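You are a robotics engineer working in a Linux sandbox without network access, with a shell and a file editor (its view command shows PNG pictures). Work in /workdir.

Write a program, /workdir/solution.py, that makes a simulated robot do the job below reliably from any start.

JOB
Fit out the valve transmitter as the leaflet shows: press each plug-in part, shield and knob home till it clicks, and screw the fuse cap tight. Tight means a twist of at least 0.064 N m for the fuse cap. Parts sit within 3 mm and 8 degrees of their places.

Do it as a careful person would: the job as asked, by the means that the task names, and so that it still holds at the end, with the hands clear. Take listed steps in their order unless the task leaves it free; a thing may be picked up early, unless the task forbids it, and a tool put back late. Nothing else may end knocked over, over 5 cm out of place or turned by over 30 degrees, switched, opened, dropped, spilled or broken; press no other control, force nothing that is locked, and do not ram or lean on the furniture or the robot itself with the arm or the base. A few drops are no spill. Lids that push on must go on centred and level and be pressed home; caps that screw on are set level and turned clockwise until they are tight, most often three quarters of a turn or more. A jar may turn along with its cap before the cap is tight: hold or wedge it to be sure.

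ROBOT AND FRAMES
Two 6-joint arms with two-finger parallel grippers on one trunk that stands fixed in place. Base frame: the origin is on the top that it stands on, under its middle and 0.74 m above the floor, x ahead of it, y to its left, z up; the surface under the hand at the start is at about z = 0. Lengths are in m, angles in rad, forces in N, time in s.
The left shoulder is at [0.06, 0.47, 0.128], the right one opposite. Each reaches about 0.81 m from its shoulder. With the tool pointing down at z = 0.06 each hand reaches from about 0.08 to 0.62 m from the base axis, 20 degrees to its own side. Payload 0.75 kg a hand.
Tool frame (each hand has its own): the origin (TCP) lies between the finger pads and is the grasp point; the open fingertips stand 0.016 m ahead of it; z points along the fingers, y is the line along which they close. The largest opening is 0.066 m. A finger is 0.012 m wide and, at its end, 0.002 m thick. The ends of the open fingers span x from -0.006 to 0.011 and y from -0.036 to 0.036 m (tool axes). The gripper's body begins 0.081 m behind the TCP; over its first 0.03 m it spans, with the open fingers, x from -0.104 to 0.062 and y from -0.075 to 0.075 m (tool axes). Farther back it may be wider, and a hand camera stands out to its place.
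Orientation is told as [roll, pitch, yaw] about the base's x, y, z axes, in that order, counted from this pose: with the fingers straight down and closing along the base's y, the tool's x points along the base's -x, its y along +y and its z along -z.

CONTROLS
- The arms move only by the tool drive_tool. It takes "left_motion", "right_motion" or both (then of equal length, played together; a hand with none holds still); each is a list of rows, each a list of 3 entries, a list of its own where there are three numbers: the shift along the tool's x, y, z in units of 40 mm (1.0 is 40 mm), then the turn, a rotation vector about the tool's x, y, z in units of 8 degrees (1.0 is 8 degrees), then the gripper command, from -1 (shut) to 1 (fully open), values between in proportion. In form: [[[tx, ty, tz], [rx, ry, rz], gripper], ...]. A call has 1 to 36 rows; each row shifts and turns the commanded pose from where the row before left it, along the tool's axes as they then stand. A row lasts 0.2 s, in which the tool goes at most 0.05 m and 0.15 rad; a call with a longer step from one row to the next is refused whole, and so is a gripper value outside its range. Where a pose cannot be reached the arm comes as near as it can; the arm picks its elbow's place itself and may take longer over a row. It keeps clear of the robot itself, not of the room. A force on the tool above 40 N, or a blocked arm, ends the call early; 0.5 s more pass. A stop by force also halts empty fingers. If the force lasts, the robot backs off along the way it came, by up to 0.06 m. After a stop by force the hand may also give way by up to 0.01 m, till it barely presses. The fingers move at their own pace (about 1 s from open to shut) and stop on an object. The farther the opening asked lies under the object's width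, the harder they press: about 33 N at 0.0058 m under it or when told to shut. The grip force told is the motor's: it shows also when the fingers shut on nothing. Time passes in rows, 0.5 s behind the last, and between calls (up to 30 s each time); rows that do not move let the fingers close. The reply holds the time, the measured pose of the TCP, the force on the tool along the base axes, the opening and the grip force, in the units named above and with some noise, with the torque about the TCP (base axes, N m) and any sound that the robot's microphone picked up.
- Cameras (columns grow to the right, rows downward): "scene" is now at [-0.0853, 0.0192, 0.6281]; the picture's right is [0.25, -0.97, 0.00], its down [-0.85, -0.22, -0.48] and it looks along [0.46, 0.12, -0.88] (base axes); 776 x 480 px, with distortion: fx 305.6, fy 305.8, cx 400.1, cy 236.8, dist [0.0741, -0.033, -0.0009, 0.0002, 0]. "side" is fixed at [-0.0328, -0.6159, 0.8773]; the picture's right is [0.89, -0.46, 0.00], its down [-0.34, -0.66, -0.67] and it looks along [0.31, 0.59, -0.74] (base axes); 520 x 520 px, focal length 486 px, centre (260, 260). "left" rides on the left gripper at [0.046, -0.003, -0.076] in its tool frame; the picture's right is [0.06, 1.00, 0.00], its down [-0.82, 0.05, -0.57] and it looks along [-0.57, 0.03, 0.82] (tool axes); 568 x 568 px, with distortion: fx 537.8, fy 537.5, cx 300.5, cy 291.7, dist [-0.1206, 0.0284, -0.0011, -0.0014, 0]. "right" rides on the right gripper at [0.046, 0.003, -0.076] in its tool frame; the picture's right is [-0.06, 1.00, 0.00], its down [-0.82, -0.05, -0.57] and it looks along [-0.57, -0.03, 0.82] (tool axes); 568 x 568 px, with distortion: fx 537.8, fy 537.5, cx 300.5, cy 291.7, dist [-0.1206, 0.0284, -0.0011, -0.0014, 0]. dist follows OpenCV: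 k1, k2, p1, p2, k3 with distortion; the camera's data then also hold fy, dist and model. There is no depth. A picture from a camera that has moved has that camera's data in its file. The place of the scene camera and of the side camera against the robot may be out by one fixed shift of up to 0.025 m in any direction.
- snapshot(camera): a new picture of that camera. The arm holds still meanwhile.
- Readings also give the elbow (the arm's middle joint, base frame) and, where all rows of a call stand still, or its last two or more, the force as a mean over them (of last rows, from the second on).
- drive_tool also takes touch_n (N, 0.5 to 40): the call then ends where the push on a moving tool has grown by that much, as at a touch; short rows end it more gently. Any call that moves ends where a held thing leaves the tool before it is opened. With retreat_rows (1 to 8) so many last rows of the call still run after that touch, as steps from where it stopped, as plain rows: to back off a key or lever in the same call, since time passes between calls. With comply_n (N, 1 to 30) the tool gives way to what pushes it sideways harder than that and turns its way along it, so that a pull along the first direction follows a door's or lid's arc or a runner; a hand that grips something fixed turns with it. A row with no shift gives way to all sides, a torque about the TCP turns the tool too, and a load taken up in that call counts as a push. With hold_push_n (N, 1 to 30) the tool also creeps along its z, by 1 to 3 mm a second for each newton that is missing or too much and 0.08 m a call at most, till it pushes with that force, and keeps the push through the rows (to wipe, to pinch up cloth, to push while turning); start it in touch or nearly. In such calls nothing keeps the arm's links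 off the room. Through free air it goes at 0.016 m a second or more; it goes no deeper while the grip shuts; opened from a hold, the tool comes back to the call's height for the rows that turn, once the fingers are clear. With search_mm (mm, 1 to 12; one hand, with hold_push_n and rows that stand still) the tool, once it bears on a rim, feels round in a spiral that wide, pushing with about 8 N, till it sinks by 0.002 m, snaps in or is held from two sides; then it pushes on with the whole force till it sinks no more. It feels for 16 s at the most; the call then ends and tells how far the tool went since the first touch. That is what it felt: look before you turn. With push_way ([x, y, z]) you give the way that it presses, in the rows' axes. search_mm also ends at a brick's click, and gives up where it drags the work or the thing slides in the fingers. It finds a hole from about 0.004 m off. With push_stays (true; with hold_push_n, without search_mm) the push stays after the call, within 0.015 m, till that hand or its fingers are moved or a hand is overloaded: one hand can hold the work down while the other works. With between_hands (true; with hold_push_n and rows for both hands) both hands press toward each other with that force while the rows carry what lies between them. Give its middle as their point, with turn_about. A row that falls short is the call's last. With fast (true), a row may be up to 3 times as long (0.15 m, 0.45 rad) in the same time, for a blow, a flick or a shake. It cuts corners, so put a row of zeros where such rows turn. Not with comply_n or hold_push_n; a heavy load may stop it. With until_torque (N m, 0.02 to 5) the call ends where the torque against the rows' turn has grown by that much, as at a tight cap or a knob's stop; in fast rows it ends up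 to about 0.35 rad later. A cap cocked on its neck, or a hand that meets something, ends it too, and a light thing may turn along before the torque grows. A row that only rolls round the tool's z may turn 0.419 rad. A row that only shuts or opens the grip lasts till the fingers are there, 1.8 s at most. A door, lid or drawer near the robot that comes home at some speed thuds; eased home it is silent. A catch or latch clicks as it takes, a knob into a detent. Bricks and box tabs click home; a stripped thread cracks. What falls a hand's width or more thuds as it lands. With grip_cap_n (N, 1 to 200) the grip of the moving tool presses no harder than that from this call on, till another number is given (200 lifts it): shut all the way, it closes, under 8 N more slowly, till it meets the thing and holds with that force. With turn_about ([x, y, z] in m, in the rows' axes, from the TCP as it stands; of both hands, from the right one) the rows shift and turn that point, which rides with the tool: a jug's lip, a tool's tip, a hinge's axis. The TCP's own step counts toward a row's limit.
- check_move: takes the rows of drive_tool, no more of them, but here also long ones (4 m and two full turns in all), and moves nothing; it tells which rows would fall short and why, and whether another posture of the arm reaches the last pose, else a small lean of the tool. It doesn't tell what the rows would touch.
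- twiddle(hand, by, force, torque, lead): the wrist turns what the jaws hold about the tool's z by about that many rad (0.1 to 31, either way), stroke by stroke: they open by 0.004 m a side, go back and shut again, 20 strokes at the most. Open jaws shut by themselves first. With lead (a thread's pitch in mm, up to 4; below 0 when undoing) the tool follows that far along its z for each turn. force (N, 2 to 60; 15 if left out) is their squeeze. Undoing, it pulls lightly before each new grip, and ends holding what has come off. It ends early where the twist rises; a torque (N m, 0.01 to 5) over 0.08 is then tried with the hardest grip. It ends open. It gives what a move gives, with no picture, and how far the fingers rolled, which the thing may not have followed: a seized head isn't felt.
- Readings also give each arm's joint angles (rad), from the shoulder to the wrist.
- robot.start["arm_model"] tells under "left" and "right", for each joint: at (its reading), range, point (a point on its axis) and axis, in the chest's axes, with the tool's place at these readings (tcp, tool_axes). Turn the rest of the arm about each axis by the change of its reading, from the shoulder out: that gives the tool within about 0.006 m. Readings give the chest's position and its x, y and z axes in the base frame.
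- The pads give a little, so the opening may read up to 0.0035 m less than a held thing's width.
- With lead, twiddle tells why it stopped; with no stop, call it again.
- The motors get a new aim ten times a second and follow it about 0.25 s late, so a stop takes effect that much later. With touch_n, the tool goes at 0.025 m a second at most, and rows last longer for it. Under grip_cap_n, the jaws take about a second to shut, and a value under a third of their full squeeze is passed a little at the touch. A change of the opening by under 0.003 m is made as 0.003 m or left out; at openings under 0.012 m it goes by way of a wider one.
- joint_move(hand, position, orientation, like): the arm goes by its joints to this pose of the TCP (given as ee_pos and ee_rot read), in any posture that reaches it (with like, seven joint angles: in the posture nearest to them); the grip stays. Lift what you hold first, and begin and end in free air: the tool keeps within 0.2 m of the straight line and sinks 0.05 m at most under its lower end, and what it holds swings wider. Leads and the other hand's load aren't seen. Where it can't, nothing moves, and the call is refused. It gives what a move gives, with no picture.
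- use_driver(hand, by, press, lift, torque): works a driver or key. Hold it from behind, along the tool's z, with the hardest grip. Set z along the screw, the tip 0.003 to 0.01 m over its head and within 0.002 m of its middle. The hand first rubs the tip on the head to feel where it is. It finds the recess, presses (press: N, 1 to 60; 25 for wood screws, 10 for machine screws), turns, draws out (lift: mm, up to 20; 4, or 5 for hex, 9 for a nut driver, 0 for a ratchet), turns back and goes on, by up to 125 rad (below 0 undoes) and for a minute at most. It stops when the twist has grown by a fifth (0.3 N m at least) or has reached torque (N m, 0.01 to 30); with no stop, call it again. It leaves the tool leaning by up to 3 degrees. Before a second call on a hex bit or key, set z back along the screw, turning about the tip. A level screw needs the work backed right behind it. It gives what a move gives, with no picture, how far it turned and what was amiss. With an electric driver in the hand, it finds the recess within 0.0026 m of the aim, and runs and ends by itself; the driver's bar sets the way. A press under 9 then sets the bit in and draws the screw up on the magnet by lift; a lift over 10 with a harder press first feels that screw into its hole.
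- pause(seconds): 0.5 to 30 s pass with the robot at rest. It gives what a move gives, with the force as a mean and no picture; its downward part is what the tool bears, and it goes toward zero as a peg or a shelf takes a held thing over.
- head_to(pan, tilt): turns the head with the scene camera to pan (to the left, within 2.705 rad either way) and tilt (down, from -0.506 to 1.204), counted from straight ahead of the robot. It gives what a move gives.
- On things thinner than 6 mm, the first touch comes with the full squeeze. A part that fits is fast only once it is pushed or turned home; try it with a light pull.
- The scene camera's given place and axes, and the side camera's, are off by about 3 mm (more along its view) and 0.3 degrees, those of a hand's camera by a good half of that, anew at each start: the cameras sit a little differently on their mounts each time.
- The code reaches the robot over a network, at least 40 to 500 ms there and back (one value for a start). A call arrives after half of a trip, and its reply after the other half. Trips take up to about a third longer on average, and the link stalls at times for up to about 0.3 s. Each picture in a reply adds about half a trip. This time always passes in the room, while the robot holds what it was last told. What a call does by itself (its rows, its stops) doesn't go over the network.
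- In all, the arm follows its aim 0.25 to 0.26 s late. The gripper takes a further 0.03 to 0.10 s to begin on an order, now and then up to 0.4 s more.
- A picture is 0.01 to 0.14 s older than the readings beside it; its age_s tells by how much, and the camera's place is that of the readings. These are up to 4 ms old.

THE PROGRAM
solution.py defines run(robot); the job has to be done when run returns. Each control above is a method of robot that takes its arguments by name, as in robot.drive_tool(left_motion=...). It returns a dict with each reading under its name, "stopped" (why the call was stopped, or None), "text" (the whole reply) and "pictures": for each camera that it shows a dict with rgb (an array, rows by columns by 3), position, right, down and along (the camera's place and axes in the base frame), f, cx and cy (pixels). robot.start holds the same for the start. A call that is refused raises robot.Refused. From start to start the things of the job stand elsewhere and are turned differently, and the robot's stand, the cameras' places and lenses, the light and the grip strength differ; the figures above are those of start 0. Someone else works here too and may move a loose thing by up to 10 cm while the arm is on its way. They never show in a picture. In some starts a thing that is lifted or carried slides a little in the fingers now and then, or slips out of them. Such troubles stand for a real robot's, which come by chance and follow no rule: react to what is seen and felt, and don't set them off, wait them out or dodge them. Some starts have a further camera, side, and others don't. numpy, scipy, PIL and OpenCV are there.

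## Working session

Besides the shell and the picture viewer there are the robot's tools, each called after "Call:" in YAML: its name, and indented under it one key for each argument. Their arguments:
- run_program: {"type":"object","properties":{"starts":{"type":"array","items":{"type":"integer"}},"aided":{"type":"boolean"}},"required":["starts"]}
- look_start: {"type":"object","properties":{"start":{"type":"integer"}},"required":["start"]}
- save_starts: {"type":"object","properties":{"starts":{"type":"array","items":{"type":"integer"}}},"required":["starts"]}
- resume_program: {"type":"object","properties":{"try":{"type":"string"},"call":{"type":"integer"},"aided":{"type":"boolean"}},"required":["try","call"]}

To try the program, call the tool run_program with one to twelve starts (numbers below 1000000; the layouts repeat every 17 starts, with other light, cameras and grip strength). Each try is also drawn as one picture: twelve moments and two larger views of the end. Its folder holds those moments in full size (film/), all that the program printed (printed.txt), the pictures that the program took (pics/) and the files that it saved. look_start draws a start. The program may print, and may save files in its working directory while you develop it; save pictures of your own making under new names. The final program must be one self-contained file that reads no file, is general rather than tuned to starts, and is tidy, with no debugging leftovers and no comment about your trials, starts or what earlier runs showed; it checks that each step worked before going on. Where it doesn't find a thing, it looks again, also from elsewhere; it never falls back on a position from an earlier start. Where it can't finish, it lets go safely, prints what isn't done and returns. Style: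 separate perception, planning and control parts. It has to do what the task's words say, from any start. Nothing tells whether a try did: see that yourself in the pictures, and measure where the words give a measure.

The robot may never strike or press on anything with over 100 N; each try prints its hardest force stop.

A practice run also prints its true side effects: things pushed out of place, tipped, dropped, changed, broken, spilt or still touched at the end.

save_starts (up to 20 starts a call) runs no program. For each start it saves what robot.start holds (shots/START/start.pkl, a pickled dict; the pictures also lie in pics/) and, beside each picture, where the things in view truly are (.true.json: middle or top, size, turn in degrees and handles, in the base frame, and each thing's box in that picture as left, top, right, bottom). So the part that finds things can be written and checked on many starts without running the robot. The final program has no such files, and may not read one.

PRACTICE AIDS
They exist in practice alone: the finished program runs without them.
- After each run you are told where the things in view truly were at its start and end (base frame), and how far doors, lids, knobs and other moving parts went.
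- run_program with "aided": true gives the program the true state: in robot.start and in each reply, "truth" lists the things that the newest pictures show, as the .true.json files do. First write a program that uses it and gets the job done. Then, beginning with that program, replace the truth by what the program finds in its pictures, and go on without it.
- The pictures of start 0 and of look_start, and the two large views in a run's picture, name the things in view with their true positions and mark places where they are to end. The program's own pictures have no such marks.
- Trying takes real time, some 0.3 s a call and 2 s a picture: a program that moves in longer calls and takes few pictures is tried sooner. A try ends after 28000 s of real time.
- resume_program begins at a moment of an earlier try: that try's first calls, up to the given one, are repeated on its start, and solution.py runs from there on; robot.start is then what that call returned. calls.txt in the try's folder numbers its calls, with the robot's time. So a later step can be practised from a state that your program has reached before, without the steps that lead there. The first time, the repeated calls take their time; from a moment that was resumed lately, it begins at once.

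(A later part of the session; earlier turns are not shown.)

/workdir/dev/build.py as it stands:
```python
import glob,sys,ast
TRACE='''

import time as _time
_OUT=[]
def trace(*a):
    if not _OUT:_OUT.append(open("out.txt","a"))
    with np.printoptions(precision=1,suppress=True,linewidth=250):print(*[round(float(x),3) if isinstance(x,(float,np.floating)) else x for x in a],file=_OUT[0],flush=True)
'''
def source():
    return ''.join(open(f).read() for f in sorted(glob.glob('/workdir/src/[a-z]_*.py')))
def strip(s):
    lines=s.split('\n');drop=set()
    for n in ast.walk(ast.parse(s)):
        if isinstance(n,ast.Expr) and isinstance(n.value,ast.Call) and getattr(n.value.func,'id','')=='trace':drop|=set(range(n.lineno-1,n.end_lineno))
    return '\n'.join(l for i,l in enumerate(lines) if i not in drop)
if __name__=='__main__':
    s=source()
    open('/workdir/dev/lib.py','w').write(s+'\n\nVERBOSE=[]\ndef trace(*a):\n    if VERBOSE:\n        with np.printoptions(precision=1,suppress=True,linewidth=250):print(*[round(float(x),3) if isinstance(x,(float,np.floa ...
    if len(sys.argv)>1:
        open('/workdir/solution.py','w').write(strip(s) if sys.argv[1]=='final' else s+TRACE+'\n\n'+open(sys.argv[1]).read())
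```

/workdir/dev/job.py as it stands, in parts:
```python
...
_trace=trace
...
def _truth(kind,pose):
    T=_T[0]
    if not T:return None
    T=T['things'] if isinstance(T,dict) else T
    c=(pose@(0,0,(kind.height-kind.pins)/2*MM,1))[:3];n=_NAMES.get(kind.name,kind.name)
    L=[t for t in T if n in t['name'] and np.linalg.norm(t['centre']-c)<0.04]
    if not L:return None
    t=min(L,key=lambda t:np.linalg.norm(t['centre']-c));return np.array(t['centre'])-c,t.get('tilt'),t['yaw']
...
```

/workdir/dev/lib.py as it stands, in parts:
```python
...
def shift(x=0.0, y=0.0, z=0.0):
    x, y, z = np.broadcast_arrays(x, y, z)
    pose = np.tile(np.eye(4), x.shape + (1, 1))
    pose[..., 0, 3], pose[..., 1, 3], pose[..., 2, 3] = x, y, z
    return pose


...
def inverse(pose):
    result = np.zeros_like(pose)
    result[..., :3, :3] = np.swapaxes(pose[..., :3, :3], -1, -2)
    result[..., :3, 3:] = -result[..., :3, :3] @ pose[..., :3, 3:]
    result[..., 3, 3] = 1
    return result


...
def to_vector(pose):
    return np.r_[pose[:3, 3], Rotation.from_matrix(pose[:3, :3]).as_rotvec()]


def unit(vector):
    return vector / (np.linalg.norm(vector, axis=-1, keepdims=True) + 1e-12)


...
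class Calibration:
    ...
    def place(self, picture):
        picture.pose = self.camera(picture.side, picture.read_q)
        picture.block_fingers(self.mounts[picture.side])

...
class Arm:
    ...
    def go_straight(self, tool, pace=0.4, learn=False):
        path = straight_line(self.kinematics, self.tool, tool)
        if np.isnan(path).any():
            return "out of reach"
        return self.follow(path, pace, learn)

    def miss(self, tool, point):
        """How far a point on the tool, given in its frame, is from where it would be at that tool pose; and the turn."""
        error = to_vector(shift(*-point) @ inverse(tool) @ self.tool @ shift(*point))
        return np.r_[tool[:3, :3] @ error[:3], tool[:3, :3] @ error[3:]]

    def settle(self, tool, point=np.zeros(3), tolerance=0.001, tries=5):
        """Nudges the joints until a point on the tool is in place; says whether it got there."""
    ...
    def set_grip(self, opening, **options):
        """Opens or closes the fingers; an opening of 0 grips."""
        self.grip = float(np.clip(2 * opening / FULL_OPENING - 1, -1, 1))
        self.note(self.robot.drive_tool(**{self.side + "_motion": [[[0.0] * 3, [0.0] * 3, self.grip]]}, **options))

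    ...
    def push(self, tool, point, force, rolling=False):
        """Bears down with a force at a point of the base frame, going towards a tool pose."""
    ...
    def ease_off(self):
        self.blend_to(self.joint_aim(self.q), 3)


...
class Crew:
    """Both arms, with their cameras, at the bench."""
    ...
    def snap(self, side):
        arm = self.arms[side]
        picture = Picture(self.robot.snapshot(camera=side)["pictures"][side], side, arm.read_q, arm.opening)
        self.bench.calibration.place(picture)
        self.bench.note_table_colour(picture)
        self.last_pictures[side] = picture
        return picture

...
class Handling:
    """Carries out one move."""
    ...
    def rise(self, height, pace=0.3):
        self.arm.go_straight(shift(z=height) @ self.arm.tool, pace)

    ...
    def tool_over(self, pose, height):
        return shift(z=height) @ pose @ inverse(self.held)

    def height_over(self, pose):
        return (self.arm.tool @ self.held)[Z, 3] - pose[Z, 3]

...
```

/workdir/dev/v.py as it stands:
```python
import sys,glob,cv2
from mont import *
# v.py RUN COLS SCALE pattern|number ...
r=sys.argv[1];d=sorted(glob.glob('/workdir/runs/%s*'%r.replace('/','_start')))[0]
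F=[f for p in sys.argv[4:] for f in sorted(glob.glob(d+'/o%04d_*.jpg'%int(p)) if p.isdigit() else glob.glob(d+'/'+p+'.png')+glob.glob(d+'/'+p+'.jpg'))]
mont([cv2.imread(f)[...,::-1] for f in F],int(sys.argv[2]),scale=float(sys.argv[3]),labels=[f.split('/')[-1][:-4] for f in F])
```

```bash
cd /workdir && grep -E "STEP|MOVE|TROUBLE|SLID|ADAPT|STOPPED|TRUE #|HEARD pop|search|way round shield" runs/024_start2/out.txt | cut -c1-140 | tail -n +3 | awk '/TRUE #/{gsub(/[\[\]]/," "); if ($3*$3+$5*$5<5) next} {print}' | head -120; tail -n 25 runs/024_start2/out.txt | cut -c1-200
```

```text
   way round shield [ 84.6 139.2] [0.7172715527539374, 0.7163715030420941]
search None 52 {} [('output valve', 'lying', 0.56), ('output valve', 'lying', 0.51), ('coil', 'lying', 0.63), ('shield', 'lying', 0.75), ('s
STEP 0 coil #117
MOVE #117 t=287.1 coil lying [460.4 176.   15.4] left tau -70 [-10.   0.  60.] -> fitted [ 402.9 -126.1   57. ] cost 15.539 39.0 47.0 cpu 46
   TRUE #131   3.2  1.1 -1.5  (0, 97.0) 0.191 down   0.9 -0.   0.3 
   SLID
STEP 1 output valve #146
MOVE #146 t=361.5 output valve lying [511.3 436.9  17.2] left tau 70 [10.   0.  64.2] -> fitted [403.  -60.1  59. ] cost 12.0 52.0 52.0 cpu 
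STEP 2 output valve #176
MOVE #176 t=415.9 output valve lying [561.7 262.5  15.8] left tau -80 [-12.    0.   73.7] -> fitted [403.1   5.9  59. ] cost 16.463 52.0 52.
STEP 3 cooler #205
MOVE #205 t=464.7 cooler standing [101.6 156.6   9.2] left tau -40 [-3.  0. 23.] -> fitted [403.  -60.1 144.5] cost 11.739 41.8 41.8 cpu 60
STEP 4 cooler #230
MOVE #230 t=513.1 cooler standing [153.6  80.3   9.2] left tau -25 [ 2.  0. 23.] -> fitted [403.1   5.9 144.5] cost 11.735 41.8 41.8 cpu 63
STEP 5 small valve #252
MOVE #252 t=548.7 small valve lying [ 540.4 -308.9   10.8] right tau -110 [-10.    0.   26.2] -> lying [ 396.6 -448.3   10.5] cost 21.806 37
   TRUE #266  2.4 0.7 0.   (89, -3.0) 90.056 down  0.3 0.  0.9 
MOVE #272 t=604.2 small valve lying [ 395.3 -471.5   10.5] right tau -55 [-8.   0.  35.7] -> fitted [341.1   5.9  56.5] cost 11.594 37.0 37.
   ADAPT [ 2.7 -0.2 -3.9  2.1 15.9 -3.5]
   TRUE #375   0.5  0.4 -3.5  (169, -161.0) 0.351 down   0.8 -0.   0.6 
   SLID
   TRUE #417   0.3 -0.2 -3.4  (167, -161.0) 0.204 down  0.8 0.  0.6 
   SLID
   ADAPT [ 0.7  0.   3.8  2.4 49.3 -3.6]
   TRUE #480  -0.8 -0.  -2.5  (167, -160.0) 0.173 down  0.7 0.  0.7 
   SLID
   TRUE #499  -3.   0.  -2.6  (102, 173.0) 89.986 down  -0.7 -0.   0.7 
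   SLID
   ADAPT [ 3.  -0.   2.6  0.   0.  -0. ]
TROUBLE the small valve does not go in
MOVE #512 t=955.6 small valve lying [ 275.7 -511.9    9.5] right tau -65 [-9.   0.  30.9] -> fitted [341.1   5.9  56.5] cost 15.786 37.0 37.
STEP 6 small valve #545
MOVE #545 t=1019.1 small valve lying [ 178.2 -120.8   10.4] right tau 105 [11.   0.  21.4] -> lying [ 408.5 -451.5   10.5] cost 22.237 37.0 
MOVE #565 t=1061.5 small valve lying [ 397.6 -472.1   10.5] right tau 55 [10.   0.  30.9] -> fitted [341.  -52.1  56.5] cost 11.369 37.0 37.
STEP 7 small valve #593
MOVE #593 t=1111.2 small valve lying [159.6   1.5  10.4] right tau -110 [-10.    0.   26.2] -> lying [ 396.6 -496.    10.5] cost 22.144 37.0
MOVE #614 t=1149.7 small valve lying [ 396.7 -471.5   10.5] right tau 60 [11.   0.  30.9] -> fitted [ 341.  -110.1   56.5] cost 10.829 37.0 
STEP 8 shield #644
   way round shield [129.6  84.5] [0.773247464519574, 0.7720861962359218]
   way round shield [ 84.4 129.5] [0.7382106772810051, 0.7360976997090407]
   way round shield [129.3  76.6] [0.7076182848776322, 0.7077302238241188]
MOVE #657 t=1234.4 shield lying [ 477.6 -186.6   16.2] right tau 40 [ 6.   0.  59.4] -> fitted [341.1   5.9  50. ] cost 12.357 47.0 47.0 cpu
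   TRUE #696   4.2  0.1 -3.3  (1, -120.0) 0.17 down  -0.6 -0.   0.8 
   SLID
   ADAPT [ -3.4  -0.1   4.4  -4.3 -21.9  -2.9]
   TRUE #748   0.9  0.8 -2.8  (1, -150.0) 0.083 down  -0.6 -0.   0.8 
   SLID
   ADAPT [-2.7  0.   3.3 -4.6 -5.4 -3.7]
   TRUE #803   1.7  0.3 -3.5  (1, -165.0) 0.015 down  -0.6 -0.   0.8 
   SLID
   ADAPT [-3.  -0.   4.  -4.7  1.4 -3.7]
   TRUE #834   3.1  1.2 -3.9  (1, -166.0) 0.076 down  -0.6 -0.   0.8 
   SLID
   ADAPT [-3.1  0.   3.7 -1.5 -1.7 -1.2]
   HEARD pop
STEP 9 shield #864
MOVE #864 t=1554.2 shield lying [ 404.4 -300.    16.2] right tau -65 [-6.   0.  35.6] -> fitted [341.  -52.1  50. ] cost 15.629 47.0 47.0 cp
   TRUE #906  -3.2 -0.3 -0.5  (0, -178.0) 0.071 down  0.9 0.  0.4 
   SLID
   ADAPT [ 4.1 -0.2  2.3 -1.7 -9.2 -6.6]
MOVE #914 t=1643.0 shield lying [ 278.5 -514.4   15.5] right tau -50 [-6.   0.  59.4] -> fitted [341.  -52.1  50. ] cost 11.437 47.0 47.0 cp
   TRUE #960  -6.9 -0.6 -1.   (2, -120.0) 0.472 down   0.8 -0.   0.7 
   SLID
   ADAPT [ 6.4 -0.2  1.6 -2.7 44.2 -2.1]
   HEARD pop
   TRUE #990  -14.3  -0.4  -5.5  (2, -120.0) 0.329 down   0.7 -0.   0.7 
   SLID
   ADAPT [14.3  0.1  5.   4.5 24.8 -4.9]
   TRUE #1028  -16.3   0.6 -13.3  (1, 165.0) 0.047 down  0.7 0.  0.7 
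   SLID
   ADAPT [16.6  0.  13.4 -0.5  9.4  0.4]
MOVE #1036 t=1834.3 shield lying [ 277.6 -512.8   15.5] right tau -50 [-6.   0.  59.4] -> fitted [341.  -52.1  50. ] cost 11.42 47.0 47.0 cp
   TRUE #1082  -7.5  0.5 -1.1  (3, -119.0) 0.473 down   0.8 -0.   0.7 
   SLID
   ADAPT [ 7.  -0.2  2.  -0.2 48.1  0.1]
   TRUE #1111  -14.5  -0.4  -3.9  (3, -121.0) 0.116 down   0.7 -0.   0.7 
   SLID
   ADAPT [14.7 -0.1  3.5  2.5 20.7 -2.6]
   TRUE #1113   1.9  0.  -1.3  (2, 180.0) 0.158 down  0.7 0.  0.7 
   STOPPED stopped in row 3 (right hand): the held thing left the tool; the commanded pose is now the measured one
TROUBLE the shield has slipped out of the fingers
search [ 0.3 -0.1  0.1] 4 {'shield': 1} [('shield', 'lying', 0.75), ('relay', 'lying', 0.66), ('fuse cap', 'standing', 0.59), ('knob', 'stan
MOVE #1151 t=2026.8 shield lying [ 124.9 -312.4   15.4] right tau -65 [-10.    0.   59.4] -> fitted [341.  -52.1  50. ] cost 16.887 47.0 47.
   TRUE #1175   1.9 -0.7 -1.3  (3, 179.0) 0.13 down  0.9 0.  0.4 
   ADAPT [ -1.5   0.1   2.6  -2.4 -25.1   4. ]
TROUBLE the shield does not go in
   way round shield [132.9  86.3] [0.7622381379674548, 0.7692639946298455]
MOVE #1240 t=2177.4 shield lying [ 267.9 -511.6   15.8] right tau -50 [-6.   0.  59.4] -> fitted [341.  -52.1  50. ] cost 11.42 47.0 47.0 cp
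    ~~~~~~~~~~~~~~^^
  File "solution.py", line 2684, in stand_down
    self.crew.park(side)
    ~~~~~~~~~~~~~~^^^^^^
  File "solution.py", line 2149, in park
    self.travel(side, PARKED[side])
    ~~~~~~~~~~~^^^^^^^^^^^^^^^^^^^^
  File "solution.py", line 2138, in travel
    stopped = arm.follow(np.concatenate([joint_line(a, b) for a, b in zip(corners, corners[1:])]))
  File "solution.py", line 2042, in follow
    stopped = self.send(aims + [aims[-1], self.joint_aim(postures[-1])])
  File "solution.py", line 2013, in send
    self.note(self.robot.drive_tool(**{self.side + "_motion": rows}, **options))
              ~~~~~~~~~~~~~~~~~~~~~^^^^^^^^^^^^^^^^^^^^^^^^^^^^^^^^^^^^^^^^^^^^
  File "solution.py", line 2714, in g
    _N[0]+=1;r=f(**kw);_N[2]=r.get('time',_N[2]);_T[0]=r.get('truth',_T[0]);return r
               ~^^^^^^
           ~~~~~~~~~~~~^^
Refused: row 1 steps farther than a row can; nothing moved

END #1256 2203.2 cpu 157
```

```bash
cd /workdir && awk '/^STEP 8/,/^STEP 9/' runs/024_start2/out.txt | grep -v "^travel\|track\|settle\|way round" | cut -c1-130 | head -60; echo ......;  awk '/^STEP 8/,/^STEP 11/' runs/024_start7/out.txt | grep -v "^travel\|track\|settle\|way round" | cut -c1-130 | head -75
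```

```text
STEP 8 shield #644
MOVE #657 t=1234.4 shield lying [ 477.6 -186.6   16.2] right tau 40 [ 6.   0.  59.4] -> fitted [341.1   5.9  50. ] cost 12.357 47.
   before grasp 0.765 0.644 [ 0.6  0.5 -0.1  1.6 -0.6 -0. ]
   shut 29.3 31.0 [-0.3  0.3 -0.6  5.3 -0.2  4.2]
   TRUE ref (array([ 1.1,  2.5, -0.9]), (90, 170.0)) 89.852
   TRUE #669 [-0.2  0.3 -0.8] (90, 171.0) 89.823 down [ 0.8 -0.1  0.6]
   in hand 0.799 [-0.1  0.1 -0.1 -0.3 11.  -0. ] 29.3
   TRUE #671 [-0.1 -0.4 -0.6] (0, -120.0) 0.289 down [-0.6  0.   0.8]
   in hand 0.704 [ 0.3 -0.1  0.2 -2.3 -3.7 -0. ] 29.3
   chassis [-0.1 -0.4] 0.797 164
   hover [-0.7 -0.6 20.1 -0.2  0.   6.5]
   sink 0 [-1.3 -0.  14.5 -1.3  4.3  0.1] [ 1.4  2.7 -0.5]
   sink 0 [ 0.3 -0.2  6.3  0.6 -2.   3.8] [-0.6  0.4 -0.7]
   sink 0 [-0.5 -0.3  1.5 -2.  -2.   1.2] [-0.5 -1.3 -0.8]
   sink 0 [-1.6 -0.1  0.8 -2.7  5.9  2.5] [-0.8  0.   7.2]
   sink 3 [-1.4 -0.   0.8 -2.7  5.9  3.6] [1.3 3.  8.2]
   sink 6 [-1.4 -0.1  0.7 -4.3  7.   1.9] [0.7 3.5 9.7]
   sink 9 [-1.2 -0.   0.7 -3.5  6.8  5.3] [ 2.1  5.8 12.2]
   sink 12 [-1.2 -0.   0.7 -3.5  6.8  5.3] [ 3.9  4.7 12.9]
   sink 15 [-1.1 -0.   0.6 -3.5  6.8  5.3] [ 2.7  4.6 16.5]
   sink 18 [-0.6 -0.3  0.2 -5.1  4.7  6.5] [ 2.9  7.4 19.8]
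   sink 21 [-0.9  0.  -0.2 -3.6  9.1 -0.4] [ 5.   7.2 22.8]
   sink 24 [ 0.3 -0.2 -1.6 -5.2  4.7  5.8] [ 5.2 11.2 25.6]
   sink 24 [ 0.2 -0.2 -2.1 -5.2  6.7  6. ] [ 5.1 11.3 28.1]
   sink 27 [-0.   0.  -2.7 -1.4  8.8  5. ] [ 4.   8.  27.6]
   sink 30 [ 0.9 -0.  -3.7 -3.   4.7  6.2] [ 4.6 10.3 29.8]
   sink 30 [ 1.3  0.  -4.3 -2.3  2.7  5.5] [ 4.9 12.4 30.7]
   TRUE #696 [ 4.2  0.1 -3.3] (1, -120.0) 0.17 down [-0.6 -0.   0.8]
   SLID
   in hand 0.599 [-1.5 -0.2  5.3 -2.7  9.9  0. ] 29.3
   ADAPT [ -3.4  -0.1   4.4  -4.3 -21.9  -2.9]
   TRUE #698 [-0.6  0.2  0.5] (0, -150.0) 0.424 down [-0.6  0.   0.8]
   in hand 0.469 [-0.2  0.1  0.  -0.3  3.1 -0. ] 29.3
   chassis [-0.2 -0. ] 0.765 111
   hover [ 0.7  0.6 19.8  1.7 -3.   2.1]
   sink 0 [-0.2  0.1 14.2 -3.4 -0.  -0.3] [-0.4 -2.3 -2.6]
   sink 0 [-0.5 -0.7  4.4 -2.   1.6  1.7] [ 0.8  0.1 -1.6]
   sink 0 [-0.8 -0.4  1.1  2.6  1.6 -1.8] [-0.7 -0.2 -1.1]
   sink 0 [-0.8 -0.9  1.   1.1  5.6  0.8] [-1.7  1.3  8.8]
   sink 3 [-0.8 -0.9  0.9  1.1  6.6  0.8] [ 0.  -0.2  9.5]
   sink 6 [-0.9 -0.8  0.8  1.1  6.5  0.8] [-0.3 -0.8 11. ]
   sink 9 [-0.9 -0.9  0.8 -2.9  8.4  3.2] [ 0.6  3.7 15.6]
   sink 12 [-0.9 -0.8  0.8 -2.9  8.4  3.2] [ 2.6  5.6 16.3]
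   sink 15 [-0.9 -0.8  0.7 -2.8 10.3  5.3] [ 2.2  3.9 15.5]
   sink 18 [-0.9 -1.   0.7 -4.4 10.3  6.6] [ 2.3  9.6 21.9]
   sink 21 [-0.9 -1.2  0.6 -4.4 10.3  6.6] [ 2.6 10.5 26.9]
   sink 24 [-1.  -1.2  0.5 -2.8 12.3  7.5] [ 3.4  6.2 25.2]
   sink 27 [-0.8 -1.2  0.3 -2.7 11.2  8.4] [ 4.   7.5 28. ]
   sink 30 [-0.7 -1.1 -0.4 -4.3 10.1  9.8] [ 5.5 11.6 30.4]
   TRUE #722 [ 0.1  0.6 -0.8] (1, -150.0) 0.092 down [-0.6 -0.   0.8]
   in hand 0.708 [-0.1 -0.2  0.9 -3.2  0.9  0. ] 29.3
   chassis [-0.7  0.3] 0.765 119
   hover [ 0.8  0.3 18.8 -0.5 -2.4  7.7]
   sink 0 [-0.4 -0.2 12.8 -1.4  0.4  7.2] [-0.1 -0.3 -0.9]
   sink 0 [-0.2  0.1  4.1 -3.3  2.1  6.6] [-0.3 -2.1 -1.3]
   sink 0 [-0.   0.7  2.1 -0.2  0.2  4.2] [-1.2 -3.4 -2.4]
   sink 0 [-0.5 -0.1  1.2 -5.2  4.2  2.3] [-0.3  2.5  2.1]
   sink 3 [-0.6  0.2  0.6 -3.6  4.2  3.1] [-3.   1.4  9.4]
   sink 6 [-0.7  0.2  0.7 -2.   6.2  4. ] [-0.2  3.2 11.7]
   sink 9 [-0.7  0.2  0.6 -2.   8.2  4.1] [-1.6 -2.5  9.8]
......
STEP 8 shield #399
MOVE #412 t=891.6 shield lying [ 422.  -233.1   15.5] right tau 40 [ 8.   0.  41.6] -> fitted [339.4   9.6  50. ] cost 13.626 47.0
   before grasp 0.706 0.604 [ 0.9  0.  -1.   1.2 -4.8  0. ]
   shut 30.0 31.0 [-0.8 -0.7 -0.8 -4.   0.9  8.4]
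   TRUE ref (array([ 2.2, -2.1, -0.2]), (90, 163.0)) 89.837
   TRUE #426 [ 0.1 -0.4 -0.2] (91, -156.0) 90.508 down [0.8 0.  0.6]
   in hand 0.585 [ 0.4  0.2  0.3  2.7  0.  -0. ] 30.0
   TRUE #428 [ 0.7 -0.4  0.3] (1, -164.0) 0.363 down [-0.6  0.   0.8]
   in hand 0.547 [-0.1  0.1  0.4  2.6  6.  -0. ] 30.0
   chassis [-0.4 -0.1] 0.754 112
   hover [ 0.7 -0.4 20.2 -1.2 -1.   2.9]
   sink 0 [ 0.   0.2 14.6 -1.2  1.4  2.6] [ 2.  -3.5 -3.9]
   sink 0 [ 0.1  0.6  5.8 -1.1  1.9  4.2] [ 2.2 -2.1 -3.2]
   sink 0 [-0.2 -0.1  2.3  0.5  1.   2.8] [ 2.4 -0.8 -1.5]
   sink 0 [-0.8 -0.2  1.9  2.7 10.2  8.7] [0.6 3.  7.9]
   sink 3 [-0.6 -0.   1.6  2.7 10.2  8.7] [ 0.9 -1.5  8.1]
   sink 6 [-0.6 -0.1  1.6  2.  11.3  6.3] [ 1.8  4.  12.1]
   sink 9 [-0.5 -0.   1.5  2.  11.3  6.3] [ 1.6  3.  12.8]
   sink 12 [-0.2  0.   1.5  1.2  9.2  8.9] [ 1.8  5.4 14.9]
   sink 15 [ 0.2  0.4  1.5  2.7  7.2 10.7] [ 1.6  4.6 16.6]
   HEARD snap
   sink 18 [-0.2  0.2  0.4 -1.   7.3  5.9] [ 4.9 10.1 18.1]
STEP 9 shield #449
MOVE #449 t=956.3 shield lying [ 143.6 -294.2   14.9] right tau -50 [-6.   0.  59.4] -> fitted [339.3 -48.4  50. ] cost 13.135 47.
   before grasp 0.711 0.46 [-0.1  0.  -0.3 -0.7  1.8  0. ]
   shut 29.8 31.0 [-0.7  0.3  0.5  4.2 -0.1 -0.3]
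   TRUE ref (array([ 3.2, -1.6,  0.9]), (90, -18.0)) 90.02
   TRUE #461 [-0.6 -0.8  0.5] (89, -37.0) 89.748 down [-0.6 -0.1  0.8]
   in hand 0.648 [-0.6 -0.3  0.2 -3.1 -2.3 -0. ] 29.8
   TRUE #463 [0.9 0.7 1. ] (0, -112.0) 0.086 down [ 0.8 -0.   0.6]
   in hand 0.643 [ 0.4  0.1  0.   0.3 -5.   0. ] 29.8
   chassis [ 0.9 -0.4] 0.863 83
   hover [-0.8  0.6 20.1  1.5  2.8  4.3]
   sink 0 [ 0.1  0.1 15.5  2.9  2.6 -4.3] [ 1.9  2.5 -0.1]
   sink 0 [-0.9  0.   6.6  0.1  5.7 -1.6] [ 1.1  0.3 -2.2]
   sink 0 [ 0.5 -0.3  2.7 -0.6  0.9  0.5] [-1.6 -0.5 -0.4]
   sink 0 [ 0.5 -0.3  1.5  0.7 -3.6 -1.1] [-0.5  0.1  5.4]
   sink 0 [ 0.6 -0.4  1.6 -0.6 -3.6  0.4] [-0.9  0.1  4.9]
   sink 3 [ 0.8 -0.5  1.5 -1.9 -4.7  0.9] [2.3 1.2 9.8]
   sink 6 [-0.1 -0.4  1.2  1.3 -1.4 -2.3] [ 2.2  2.5 10.6]
   sink 9 [-0.8 -0.2  1.1 -5.8 -1.6 -1.7] [ 1.7  0.7 10.4]
   sink 12 [-1.  -0.1  0.7 -4.5 -2.7 -2.2] [ 2.1  4.4 15.1]
   HEARD snap
   sink 15 [-1.  -0.2  0.2 -4.5 -1.8 -0.2] [ 4.1  6.5 14.3]
STEP 10 shield #486
MOVE #486 t=1023.4 shield lying [ 488.7 -107.1   15.3] right tau -90 [-3.   0.  59.4] -> fitted [ 339.2 -106.4   50. ] cost 17.758
   before grasp 0.595 0.308 [-0.3 -0.3  1.7  1.8 -0.5 -0. ]
   shut 27.9 31.0 [-0.3  0.1  4.3  4.1 -4.7  5.8]
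   TRUE ref (array([ 2.2, -2.2,  4.4]), (90, -114.0)) 89.805
   TRUE #496 [ 1.2  0.  -0.3] (90, 49.0) 90.502 down [-0.  0.  1.]
   in hand 0.162 [-0.9 -0.4 -0.5 -2.4  5.6 -0. ] 27.9
   ADAPT [ 0.1  0.  -4.3  1.7 -6.  -0. ]
   TRUE #498 [ 6.9 -1.  -4.3] (0, -90.0) 0.069 down [ 1.  0. -0.]
   SLID
   in hand 0.401 [-5.2  0.  -6.5  0.6  5.5 -0. ] 28.1
   ADAPT [-6.5  0.   4.8 -0.  -5.5 -0.6]
   TRUE #500 [-0.2  0.3  0.7] (0, -105.0) 0.167 down [ 1.  0. -0.]
   in hand 0.337 [0.  0.  0.7 0.1 0.1 0. ] 28.1
   chassis [ 0. -0.] 0.0 0
   hover [-0.3  0.2 21.1 -0.6  1.8  3.2]
   sink 0 [-1.5  1.2 14.   5.3  9.7  7. ] [-1.3  0.1 -2.1]
   sink 0 [-0.3  0.2  4.4  4.7  4.9  4.3] [ 0.3 -0.5 -1.8]
   sink 0 [-0.7  0.1  0.4  1.3  6.5  2. ] [1.3 2.3 0.1]
   sink 0 [-0.3 -0.5 -1.5 -0.8  0.3 -0.3] [-2.7 -1.5  2.4]
   sink 0 [-0.4 -0.3 -2.4 -0.   0.8  3.7] [-3.2 -1.6  5.1]
   sink 3 [-0.3 -0.4 -2.5 -0.2 -1.7  3.7] [-3.2 -1.3  5.5]
   sink 6 [-0.2 -0.4 -2.5 -0.1 -1.6  4.7] [-3.6 -2.9  7.3]
   sink 9 [-0.1 -0.5 -2.6 -0.9 -2.2  4.7] [-2.4 -0.1 10. ]
   sink 12 [ 0.  -0.6 -2.7 -0.7 -2.1  5.7] [-0.7 -1.  12. ]
   sink 15 [-0.1 -0.6 -2.8 -0.6 -2.   5.7] [ 0.2  1.2 14.9]
   sink 18 [-0.2 -0.5 -3.1 -2.3 -0.8  6.7] [-0.1  0.3 18.6]
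   sink 21 [-0.5 -0.4 -5.3 -1.2  3.6  5.6] [-0.1  0.  19.5]
   HEARD snap
   sink 21 [-0.3  0.1 -7.2  1.2  6.7  2.5] [ 2.3  5.3 20.6]
STEP 11 relay #525
```

```bash
cd /workdir && awk '/^STEP 8/,/^STEP 10/' runs/024_start2/out.txt | grep -v "^travel\|track\|settle\|way round" | cut -c1-110 | awk '/sink (3|9|15|21|27) /{next} {print}' | sed -n '82,150p'; echo; grep -B3 -A1 "HEARD snap" runs/024_start2/out.txt | grep "sink\|snap" | cut -c1-90 | awk '/snap/{getline; print}'
```

```text
   sink 0 [-1.7  0.4  3.6 -3.5  3.6 -0.8] [-1.5 -5.8 -1.2]
   sink 6 [-1.6  0.6  0.5 -2.8 10.4  3.3] [ 1.  -0.1  9.3]
   sink 12 [-1.   0.8 -0.2 -6.8 10.3  3.7] [ 2.1  7.8 16.7]
   sink 18 [-0.3  1.1 -0.3 -7.   9.4 -0.3] [ 0.3 -3.6 14.9]
   sink 24 [-0.3  1.  -0.4 -6.9  9.4  1.7] [ 1.4  1.7 24. ]
   sink 30 [ 0.2  1.  -2.9 -8.4  7.2  5.2] [ 3.9  6.6 27.4]
   TRUE #803 [ 1.7  0.3 -3.5] (1, -165.0) 0.015 down [-0.6 -0.   0.8]
   SLID
   in hand 0.693 [ 0.2 -0.1  3.5 -1.9 -0.6 -0. ] 29.3
   ADAPT [-3.  -0.   4.  -4.7  1.4 -3.7]
   TRUE #805 [-0.6  0.6  0. ] (1, -165.0) 0.362 down [-0.6 -0.   0.8]
   in hand 0.716 [ 0.  -0.1 -0.  -1.2 -0.3  0. ] 29.3
   chassis [-0.2 -0.2] 0.748 141
   hover [ 0.5  0.2 20.  -0.6 -0.   2.5]
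   sink 0 [-0.1 -1.3 16.  -8.   2.7  3.7] [ 1.3  0.8 -0.5]
   sink 0 [-0.2 -1.7  7.2 -6.5  7.5  5.7] [ 2.5 -0.3 -5.3]
   sink 0 [ -0.1  -1.4   3.5 -10.7   2.4   0. ] [ 1.2 -0.6 -3.1]
   sink 0 [-0.1 -1.6  3.4 -9.8  3.4  2.4] [ 2.8  4.5 -1. ]
   sink 6 [ 0.1 -1.8  0.7 -8.2  7.2  5.7] [1.6 5.3 9.1]
   sink 12 [  0.1  -1.7   0.6 -10.8   8.2   3.7] [ 2.6  4.  12. ]
   sink 18 [  0.2  -1.7   0.4 -10.8   8.3   2.7] [ 3.8 10.8 20.4]
   sink 24 [  0.2  -1.8   0.2 -10.8   8.2   3.7] [ 3.   7.9 23.8]
   sink 30 [  0.2  -1.7  -3.7 -13.7   8.8  10.9] [ 7.4 15.6 29.1]
   sink 30 [  0.1  -1.9  -4.5 -15.4   8.8  10.2] [ 6.5 13.7 29.5]
   TRUE #834 [ 3.1  1.2 -3.9] (1, -166.0) 0.076 down [-0.6 -0.   0.8]
   SLID
   in hand 0.654 [-0.2 -0.1  4.9 -0.7  2.   0. ] 29.3
   ADAPT [-3.1  0.   3.7 -1.5 -1.7 -1.2]
   TRUE #836 [-0.1  0.3  0.1] (1, -166.0) 0.073 down [-0.6 -0.   0.8]
   in hand 0.663 [-0.  -0.   0.  -0.2  0.1 -0. ] 29.3
   chassis [-0.5 -0.3] 0.737 139
   hover [ 0.5 -0.4 20.4 -1.6  0.1  0.5]
   sink 0 [ 0.2 -0.8 16.6 -5.   2.9  0.6] [2.4 4.1 0.1]
   sink 0 [-1.3 -2.  16.4 -7.4 15.7  6.1] [-1.9 -5.1  0.1]
   sink 6 [-0.9 -1.8 16.2 -3.1 11.7  9.7] [ 3.1  6.8 11.4]
   sink 12 [-0.8 -1.9 16.1 -3.  13.6 13.9] [ 2.2  9.8 17. ]
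   sink 18 [-0.8 -2.  15.9 -1.5 15.6 13.9] [ 3.7 10.8 21.6]
   TRUE #855 [0.5 0.7 0. ] (2, -166.0) 0.1 down [-0.6 -0.   0.8]
   in hand 0.718 [-1.3 -0.3 -0.1 -0.1 12.4 -0. ] 29.3
   chassis [-0.4 -0.1] 0.758 141
   HEARD pop
   HEARD snap
   hover [-0.1 -0.3 20.4 -1.6  0.5 -0.6]
STEP 9 shield #864
MOVE #864 t=1554.2 shield lying [ 404.4 -300.    16.2] right tau -65 [-6.   0.  35.6] -> fitted [341.  -52.1  
   before grasp 0.758 0.644 [ 0.2  0.4 -0.1  2.3 -0.2  0. ]
   shut 29.3 31.0 [ 1.1  0.3 -0.5 -4.9  0.9  6.3]
   TRUE ref (array([ 1.4,  2.3, -0. ]), (90, -74.0)) 89.733
   TRUE #878 [ 0.4  0.1 -0. ] (91, -80.0) 90.155 down [-0.4 -0.1  0.9]
   in hand 0.658 [-1.2  0.  -0.6  0.7  9.8  0. ] 29.3
   TRUE #881 [ 1.2 -0.5 -0.7] (0, -175.0) 0.255 down [ 0.9 -0.   0.4]
   in hand 0.671 [ 0.   0.  -0.1  0.4 -1.9  0. ] 29.3
   chassis [ 0. -0.] 0.0 0
   hover [-0.4  0.4 20.3 -2.1  0.5  9. ]
   sink 0 [ 0.5  1.5 16.   5.7 -5.5  3.2] [0.3 2.2 0.1]
   sink 0 [ 0.7  0.4 13.4  8.1 -7.5 -1.9] [-1.6  0.   0.7]
   sink 0 [ 0.3 -0.2  5.1  2.3 -2.6  2. ] [ 0.4  0.2 -1.6]
   sink 0 [ 0.4 -0.2  1.9  1.2 -2.4 -0.5] [ 0.3 -0.8 -0.9]
   sink 0 [ 0.6  0.5  0.9 -1.1 -6.2  3.2] [-0.1  0.6  4.9]
   sink 0 [ 0.6  0.5  0.8 -2.  -6.1  5.4] [-1.   0.   5.8]
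   sink 6 [ 0.2  0.6  0.4 -2.  -8.   7.5] [0.4 0.3 9.6]
   sink 12 [-0.   0.7  0.1 -1.5 -8.   6.5] [ 3.6  5.  13.1]
   sink 18 [-0.1  0.7  0.  -4.2 -9.8 11.1] [ 3.6  8.4 19.5]
   sink 24 [-0.1  0.6 -0.8 -5.1 -8.6 13.3] [ 6.2  9.  23.8]
   sink 30 [-1.6  0.3 -3.9 -2.  -1.4 14.8] [ 6.9  9.4 28.4]
   TRUE #906 [-3.2 -0.3 -0.5] (0, -178.0) 0.071 down [0.9 0.  0.4]
   SLID
   in hand 0.678 [ 1.   0.2  4.2  4.2 -0.3  0. ] 29.3
   ADAPT [ 4.1 -0.2  2.3 -1.7 -9.2 -6.6]

   sink 18 [ 0.6 -0.9  1.2  1.5 -2.9  4.4] [ 0.4 -1.5 18.6]
   sink 24 [-1.   0.4  0.3 -0.6  2.7  2.1] [ 8.  -4.9 27.4]
   sink 18 [-0.2 -0.1  0.5  1.4 -3.1 -1.9] [ 3.5 -8.1 19.1]
   sink 21 [ 0.1  0.6 -0.2  3.7 -8.5  8.7] [ 8.8 13.  20.1]
   sink 15 [ 0.  -0.1  0.1  0.3  4.9 11.3] [ 5.7  8.9 14.1]
   sink 18 [ 0.4 -0.1  0.5  3.1  7.6 -1.3] [ 3.5  3.  21.4]
   sink 30 [ -7.2  -0.  -14.1  -7.2  12.5   6.2] [ 0.5 -4.4 34.3]
   HEARD snap
```

```bash
cd /workdir/dev && ls ../runs/024_start2/o0[2-9]*.jpg | sed 's/.*\/o0//;s/.jpg//' | tr '\n' ' ' | cut -c1-1500
```

```text
205_after 209_pre 217_ref 219_held 221_held 230_after 233_pre 240_ref 242_held 244_held 252_after 255_pre 262_ref 264_held 266_held 272_after 275_pre 283_ref 285_held 287_held 307_held 328_held 350_held 373_held 375_held 395_held 417_held 419_held 441_held 461_held 480_held 499_held 501_held 507_after 510_examine 512_examine 515_pre 524_ref 526_held 529_held 545_after 548_pre 555_ref 557_held 559_held 565_after 568_pre 575_ref 577_held 579_held 593_after 596_pre 604_ref 606_held 608_held 614_after 617_pre 624_ref 626_held 628_held 644_after 647_examine 649_examine 651_examine 653_examine 655_examine 657_examine 659_pre 667_ref 669_held 671_held 696_held 698_held 722_held 748_held 750_held 774_held 803_held 805_held 834_held 836_held 855_held 864_after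 867_pre 876_ref 878_held 881_held 906_held 908_held 914_after 917_pre 927_ref 929_held 931_held 960_held 962_held 990_held 992_held 
```

```bash
cd /workdir/dev && python v.py 024/2 4 0.7 255 262 275 283 644 659 671 696 864 876 881 906; sed -n '690,696p' ../runs/024_start2/calls.txt | cut -c1-250
```

```text
690 1292.0 s drive_tool
691 1293.2 s drive_tool
692 1294.4 s drive_tool
693 1295.8 s drive_tool
694 1299.3 s drive_tool
695 1300.9 s drive_tool
696 1301.0 s snapshot
```

View /workdir/tmp/a.png

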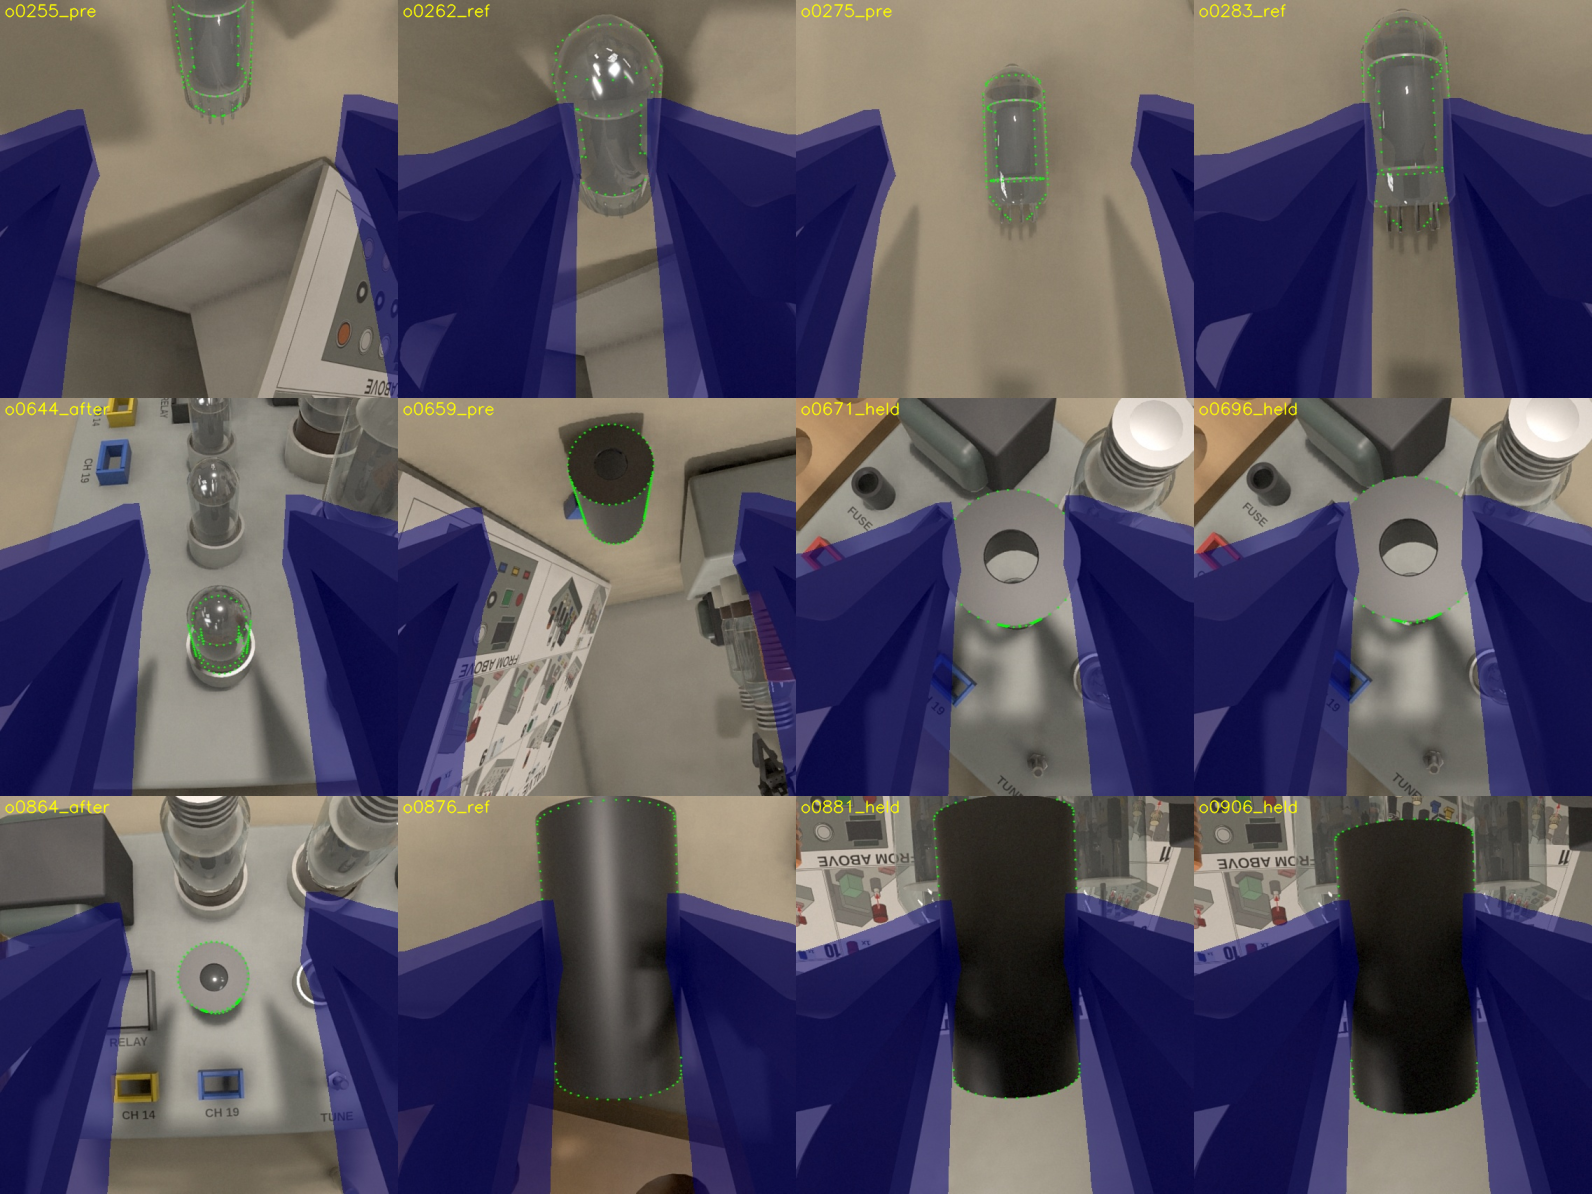

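```bash
cd /workdir && grep "way round small\|way round coil\|crystal \[" runs/024_start2/out.txt runs/024_start7/out.txt runs/023_start1/out.txt | cut -c1-110 | head -30; cat > dev/x11.py <<'EOF'
exec(open('/workdir/dev/job.py').read())
def _lower(s,target,place,rim_force):
    arm=s.arm;rim=place.seat.depth
    def log(n):_trace(n,to_vector(inverse(target)@arm.tool@s.held)*1e3,np.array(arm.reply[s.side+'_force']),arm.reply.get('heard'),arm.reply[s.side+'_grasp_force'])
    for h in (0.05,0.04,0.03,0.02):
        tool=s.tool_over(target,h);arm.go_straight(tool,0.15,True);arm.settle(tool,s.held[:3,3],tries=3)
    for h in (0.012,0.004,0.001):arm.go_straight(s.tool_over(target,h),0.11);log('down')
    for f in (3,8,12,16,20):
        arm.push(s.tool_over(target,s.height_over(target)-0.0015),target[:3,3],f);log('push%d'%f)
    _trace(arm.reply['text'][-600:])
    arm.ease_off();arm.set_grip(0.045);s.rise(0.04);s.crew.snap(s.side);_trace(_truth(s.kind,target))
    arm.set_grip(0)
    top=(target@(0,0.009,0.0595,1))[:3];tool=arm.tool.copy();tip=np.array([0.002,0,0.016])
    top=(target@(0,0,0.0595,1))[:3]+0.009*unit(tool[:3,2]*(1,1,0))
    tool[:3,3]=top-tool[:3,:3]@tip
    arm.go_straight(shift(z=0.015)@tool,0.3);arm.settle(shift(z=0.015)@tool,tip);arm.go_straight(shift(z=0.003)@tool,0.15)
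    for f in range(0,39,3):
        now=(arm.tool@np.r_[tip,1])[2]-top[2]
        arm.push(shift(z=now-0.0015)@tool,top,f);_trace('top',f,arm.miss(tool,tip)*1e3,np.array(arm.reply[s.side+'_force']),arm.reply.get('heard'))
        if arm.reply.get('heard'):break
    arm.ease_off();s.rise(0.04);s.crew.snap(s.side);_trace(_truth(s.kind,target))
    raise SystemError
Handling.lower_in=_lower
Crew.examine=lambda s,p:setattr(p,'sure',True)
EOF
python dev/build.py dev/x11.py; echo "024_start2/state8.pkl" > dev/resume.txt
```

```text
runs/024_start2/out.txt:   way round coil [106.1  62.2] [0.6257116676582485, 0.6138087770952309]
runs/024_start2/out.txt:   way round small valve [93.6 34.9] [0.5303726415655633, 0.34061010530415103]
runs/024_start2/out.txt:   way round small valve [106.9  39.2] [0.4899523984048318, 0.3858854731660994]
runs/024_start2/out.txt:   way round small valve [47.2 33.8] [0.41789439027524944, 0.32080362304332216]
runs/024_start2/out.txt:   way round red crystal [66.5 95.6] [0.5887543245560335, 0.5918885551886957]
runs/024_start2/out.txt:   way round yellow crystal [ 65.  109.4] [0.638119595430084, 0.638275544829862]
runs/024_start2/out.txt:   way round blue crystal [49.6 72.3] [0.46180385583172573, 0.4635229234864369]
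runs/024_start2/out.txt:   way round small valve [44.1 53.8] [0.41579651785583227, 0.294443219114179]
runs/024_start7/out.txt:   way round coil [110.7  64.8] [0.6505648063500518, 0.634617314976174]
runs/024_start7/out.txt:   way round small valve [72.7 37.3] [0.4399715174563375, 0.3563980709800801]
runs/024_start7/out.txt:   way round small valve [64.3 28.5] [0.43690612822430797, 0.2728326631017109]
runs/024_start7/out.txt:   way round small valve [46.1 30.3] [0.39988056339556843, 0.27142131345034465]
runs/024_start7/out.txt:   way round red crystal [63.4 87.5] [0.6046818857558475, 0.6048459758106435]
runs/024_start7/out.txt:   way round yellow crystal [55.7 58.5] [0.544039906854839, 0.5438549661576618]
runs/024_start7/out.txt:   way round blue crystal [65.1 91.6] [0.6386173797378989, 0.638282125781474]
runs/023_start1/out.txt:   way round coil [ 64.7 108. ] [0.6382216959525226, 0.6283242445947433]
runs/023_start1/out.txt:   way round small valve [88.2 40.2] [0.5044107156325919, 0.37496416621565076]
runs/023_start1/out.txt:   way round small valve [76.6 35.6] [0.501562934612618, 0.34800746907241886]
runs/023_start1/out.txt:   way round small valve [57.9 30.2] [0.38207171858484607, 0.2948137696896218]
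runs/023_start1/out.txt:   way round red crystal [96.5 54.1] [0.5239352439204084, 0.5238145789622423]
runs/023_start1/out.txt:   way round yellow crystal [62.7 71.8] [0.6039959767328988, 0.6037782434152041]
runs/023_start1/out.txt:   way round blue crystal [70.8 94.7] [0.6925232716929003, 0.6926730239711841]
runs/023_start1/out.txt:   way round small valve [65.5 28.7] [0.42241252444485444, 0.2688842302656947]
runs/023_start1/out.txt:   way round small valve [64.  28.7] [0.38912478904815534, 0.2716802616793839]
runs/023_start1/out.txt:   way round small valve [90.3 33.8] [0.49000637912413175, 0.3334023490695667]
runs/023_start1/out.txt:   way round red crystal [ 47.4 101.5] [0.4501779109578732, 0.45014006092343894]
runs/023_start1/out.txt:   way round yellow crystal [64.1 83.1] [0.6039229054507971, 0.6025335103304506]
runs/023_start1/out.txt:   way round blue crystal [109.6  63.7] [0.615692406793201, 0.6157418297606206]
runs/023_start1/out.txt:   way round red crystal [ 47.5 103.7] [0.4513327215052837, 0.4520889110959896]
runs/023_start1/out.txt:   way round yellow crystal [85.2 61.7] [0.5997727061449024, 0.5995934483292044]
```

Call:
resume_program:
  try: "runs/024_start2"
  call: 644
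  aided: true

```text
start 2: the program ran to its end; ended at 1298 s after 60 calls; force stops 2, the hardest at 40 N; side effects: none; picture: runs/025_start2/film.png
truly, at the start (base frame, m): anode cooler middle [0.154, 0.082, 0.009], turned -42.0 degrees; anode cooler middle [0.102, 0.158, 0.009], turned -122.0 degrees; cartridge fuse middle [0.207, -0.072, 0.019], turned 34.0 degrees; output valve middle [0.512, 0.434, 0.018], turned -178.0 degrees; output valve middle [0.562, 0.27, 0.018], turned -4.0 degrees; tank coil middle [0.457, 0.177, 0.015], turned -170.0 degrees; antenna relay middle [0.225, 0.43, 0.014], turned -59.0 degrees; small valve middle [0.164, 0.003, 0.01], turned 92.0 degrees; valve shield middle [0.126, -0.31, 0.016], turned 107.0 degrees; small valve middle [0.539, -0.31, 0.01], turned 138.0 degrees; valve shield middle [0.479, -0.185, 0.016], turned 173.0 degrees; small valve middle [0.183, -0.119, 0.01], turned 87.0 degrees; valve shield middle [0.406, -0.298, 0.016], turned -160.0 degrees; red crystal middle [0.481, -0.268, 0.005], turned 84.0 degrees; yellow crystal middle [0.453, -0.353, 0.005], turned 81.0 degrees; blue crystal middle [0.495, -0.143, 0.005], turned 55.0 degrees
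truly, at the end (base frame, m): anode cooler middle [0.404, 0.008, 0.153], turned 33.0 degrees; anode cooler middle [0.404, -0.058, 0.153], turned -18.0 degrees; cartridge fuse middle [0.207, -0.072, 0.019], turned 34.0 degrees; output valve middle [0.404, -0.058, 0.102], turned 26.0 degrees; output valve middle [0.404, 0.008, 0.102], turned 109.0 degrees; tank coil middle [0.404, -0.124, 0.084], turned 98.0 degrees; antenna relay middle [0.225, 0.43, 0.014], turned -59.0 degrees; small valve middle [0.342, -0.108, 0.077], turned -79.0 degrees; valve shield middle [0.126, -0.31, 0.016], turned 107.0 degrees; small valve middle [0.342, 0.008, 0.077], turned -139.0 degrees; valve shield middle [0.341, 0.008, 0.08], turned -165.0 degrees; small valve middle [0.342, -0.05, 0.077], turned -138.0 degrees; valve shield middle [0.406, -0.298, 0.016], turned -160.0 degrees; red crystal middle [0.481, -0.268, 0.005], turned 84.0 degrees; yellow crystal middle [0.453, -0.353, 0.005], turned 81.0 degrees; fuse cap middle [0.4, 0.453, 0.016], turned 94.0 degrees
CRASH er()
    ~~~~~~~~~~~~^^
  File "solution.py", line 2459, in deliver
    if self.lower_in(aim, place, RIM_FORCE + 2 * FORCE_STEP * (attempt > 0)):
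       ~~~~~~~~~~~~~^^^^^^^^^^^^^^^^^^^^^^^^^^^^^^^^^^^^^^^^^^^^^^^^^^^^^^^^
  File "solution.py", line 2728, in _lower
    raise SystemError
SystemError
```

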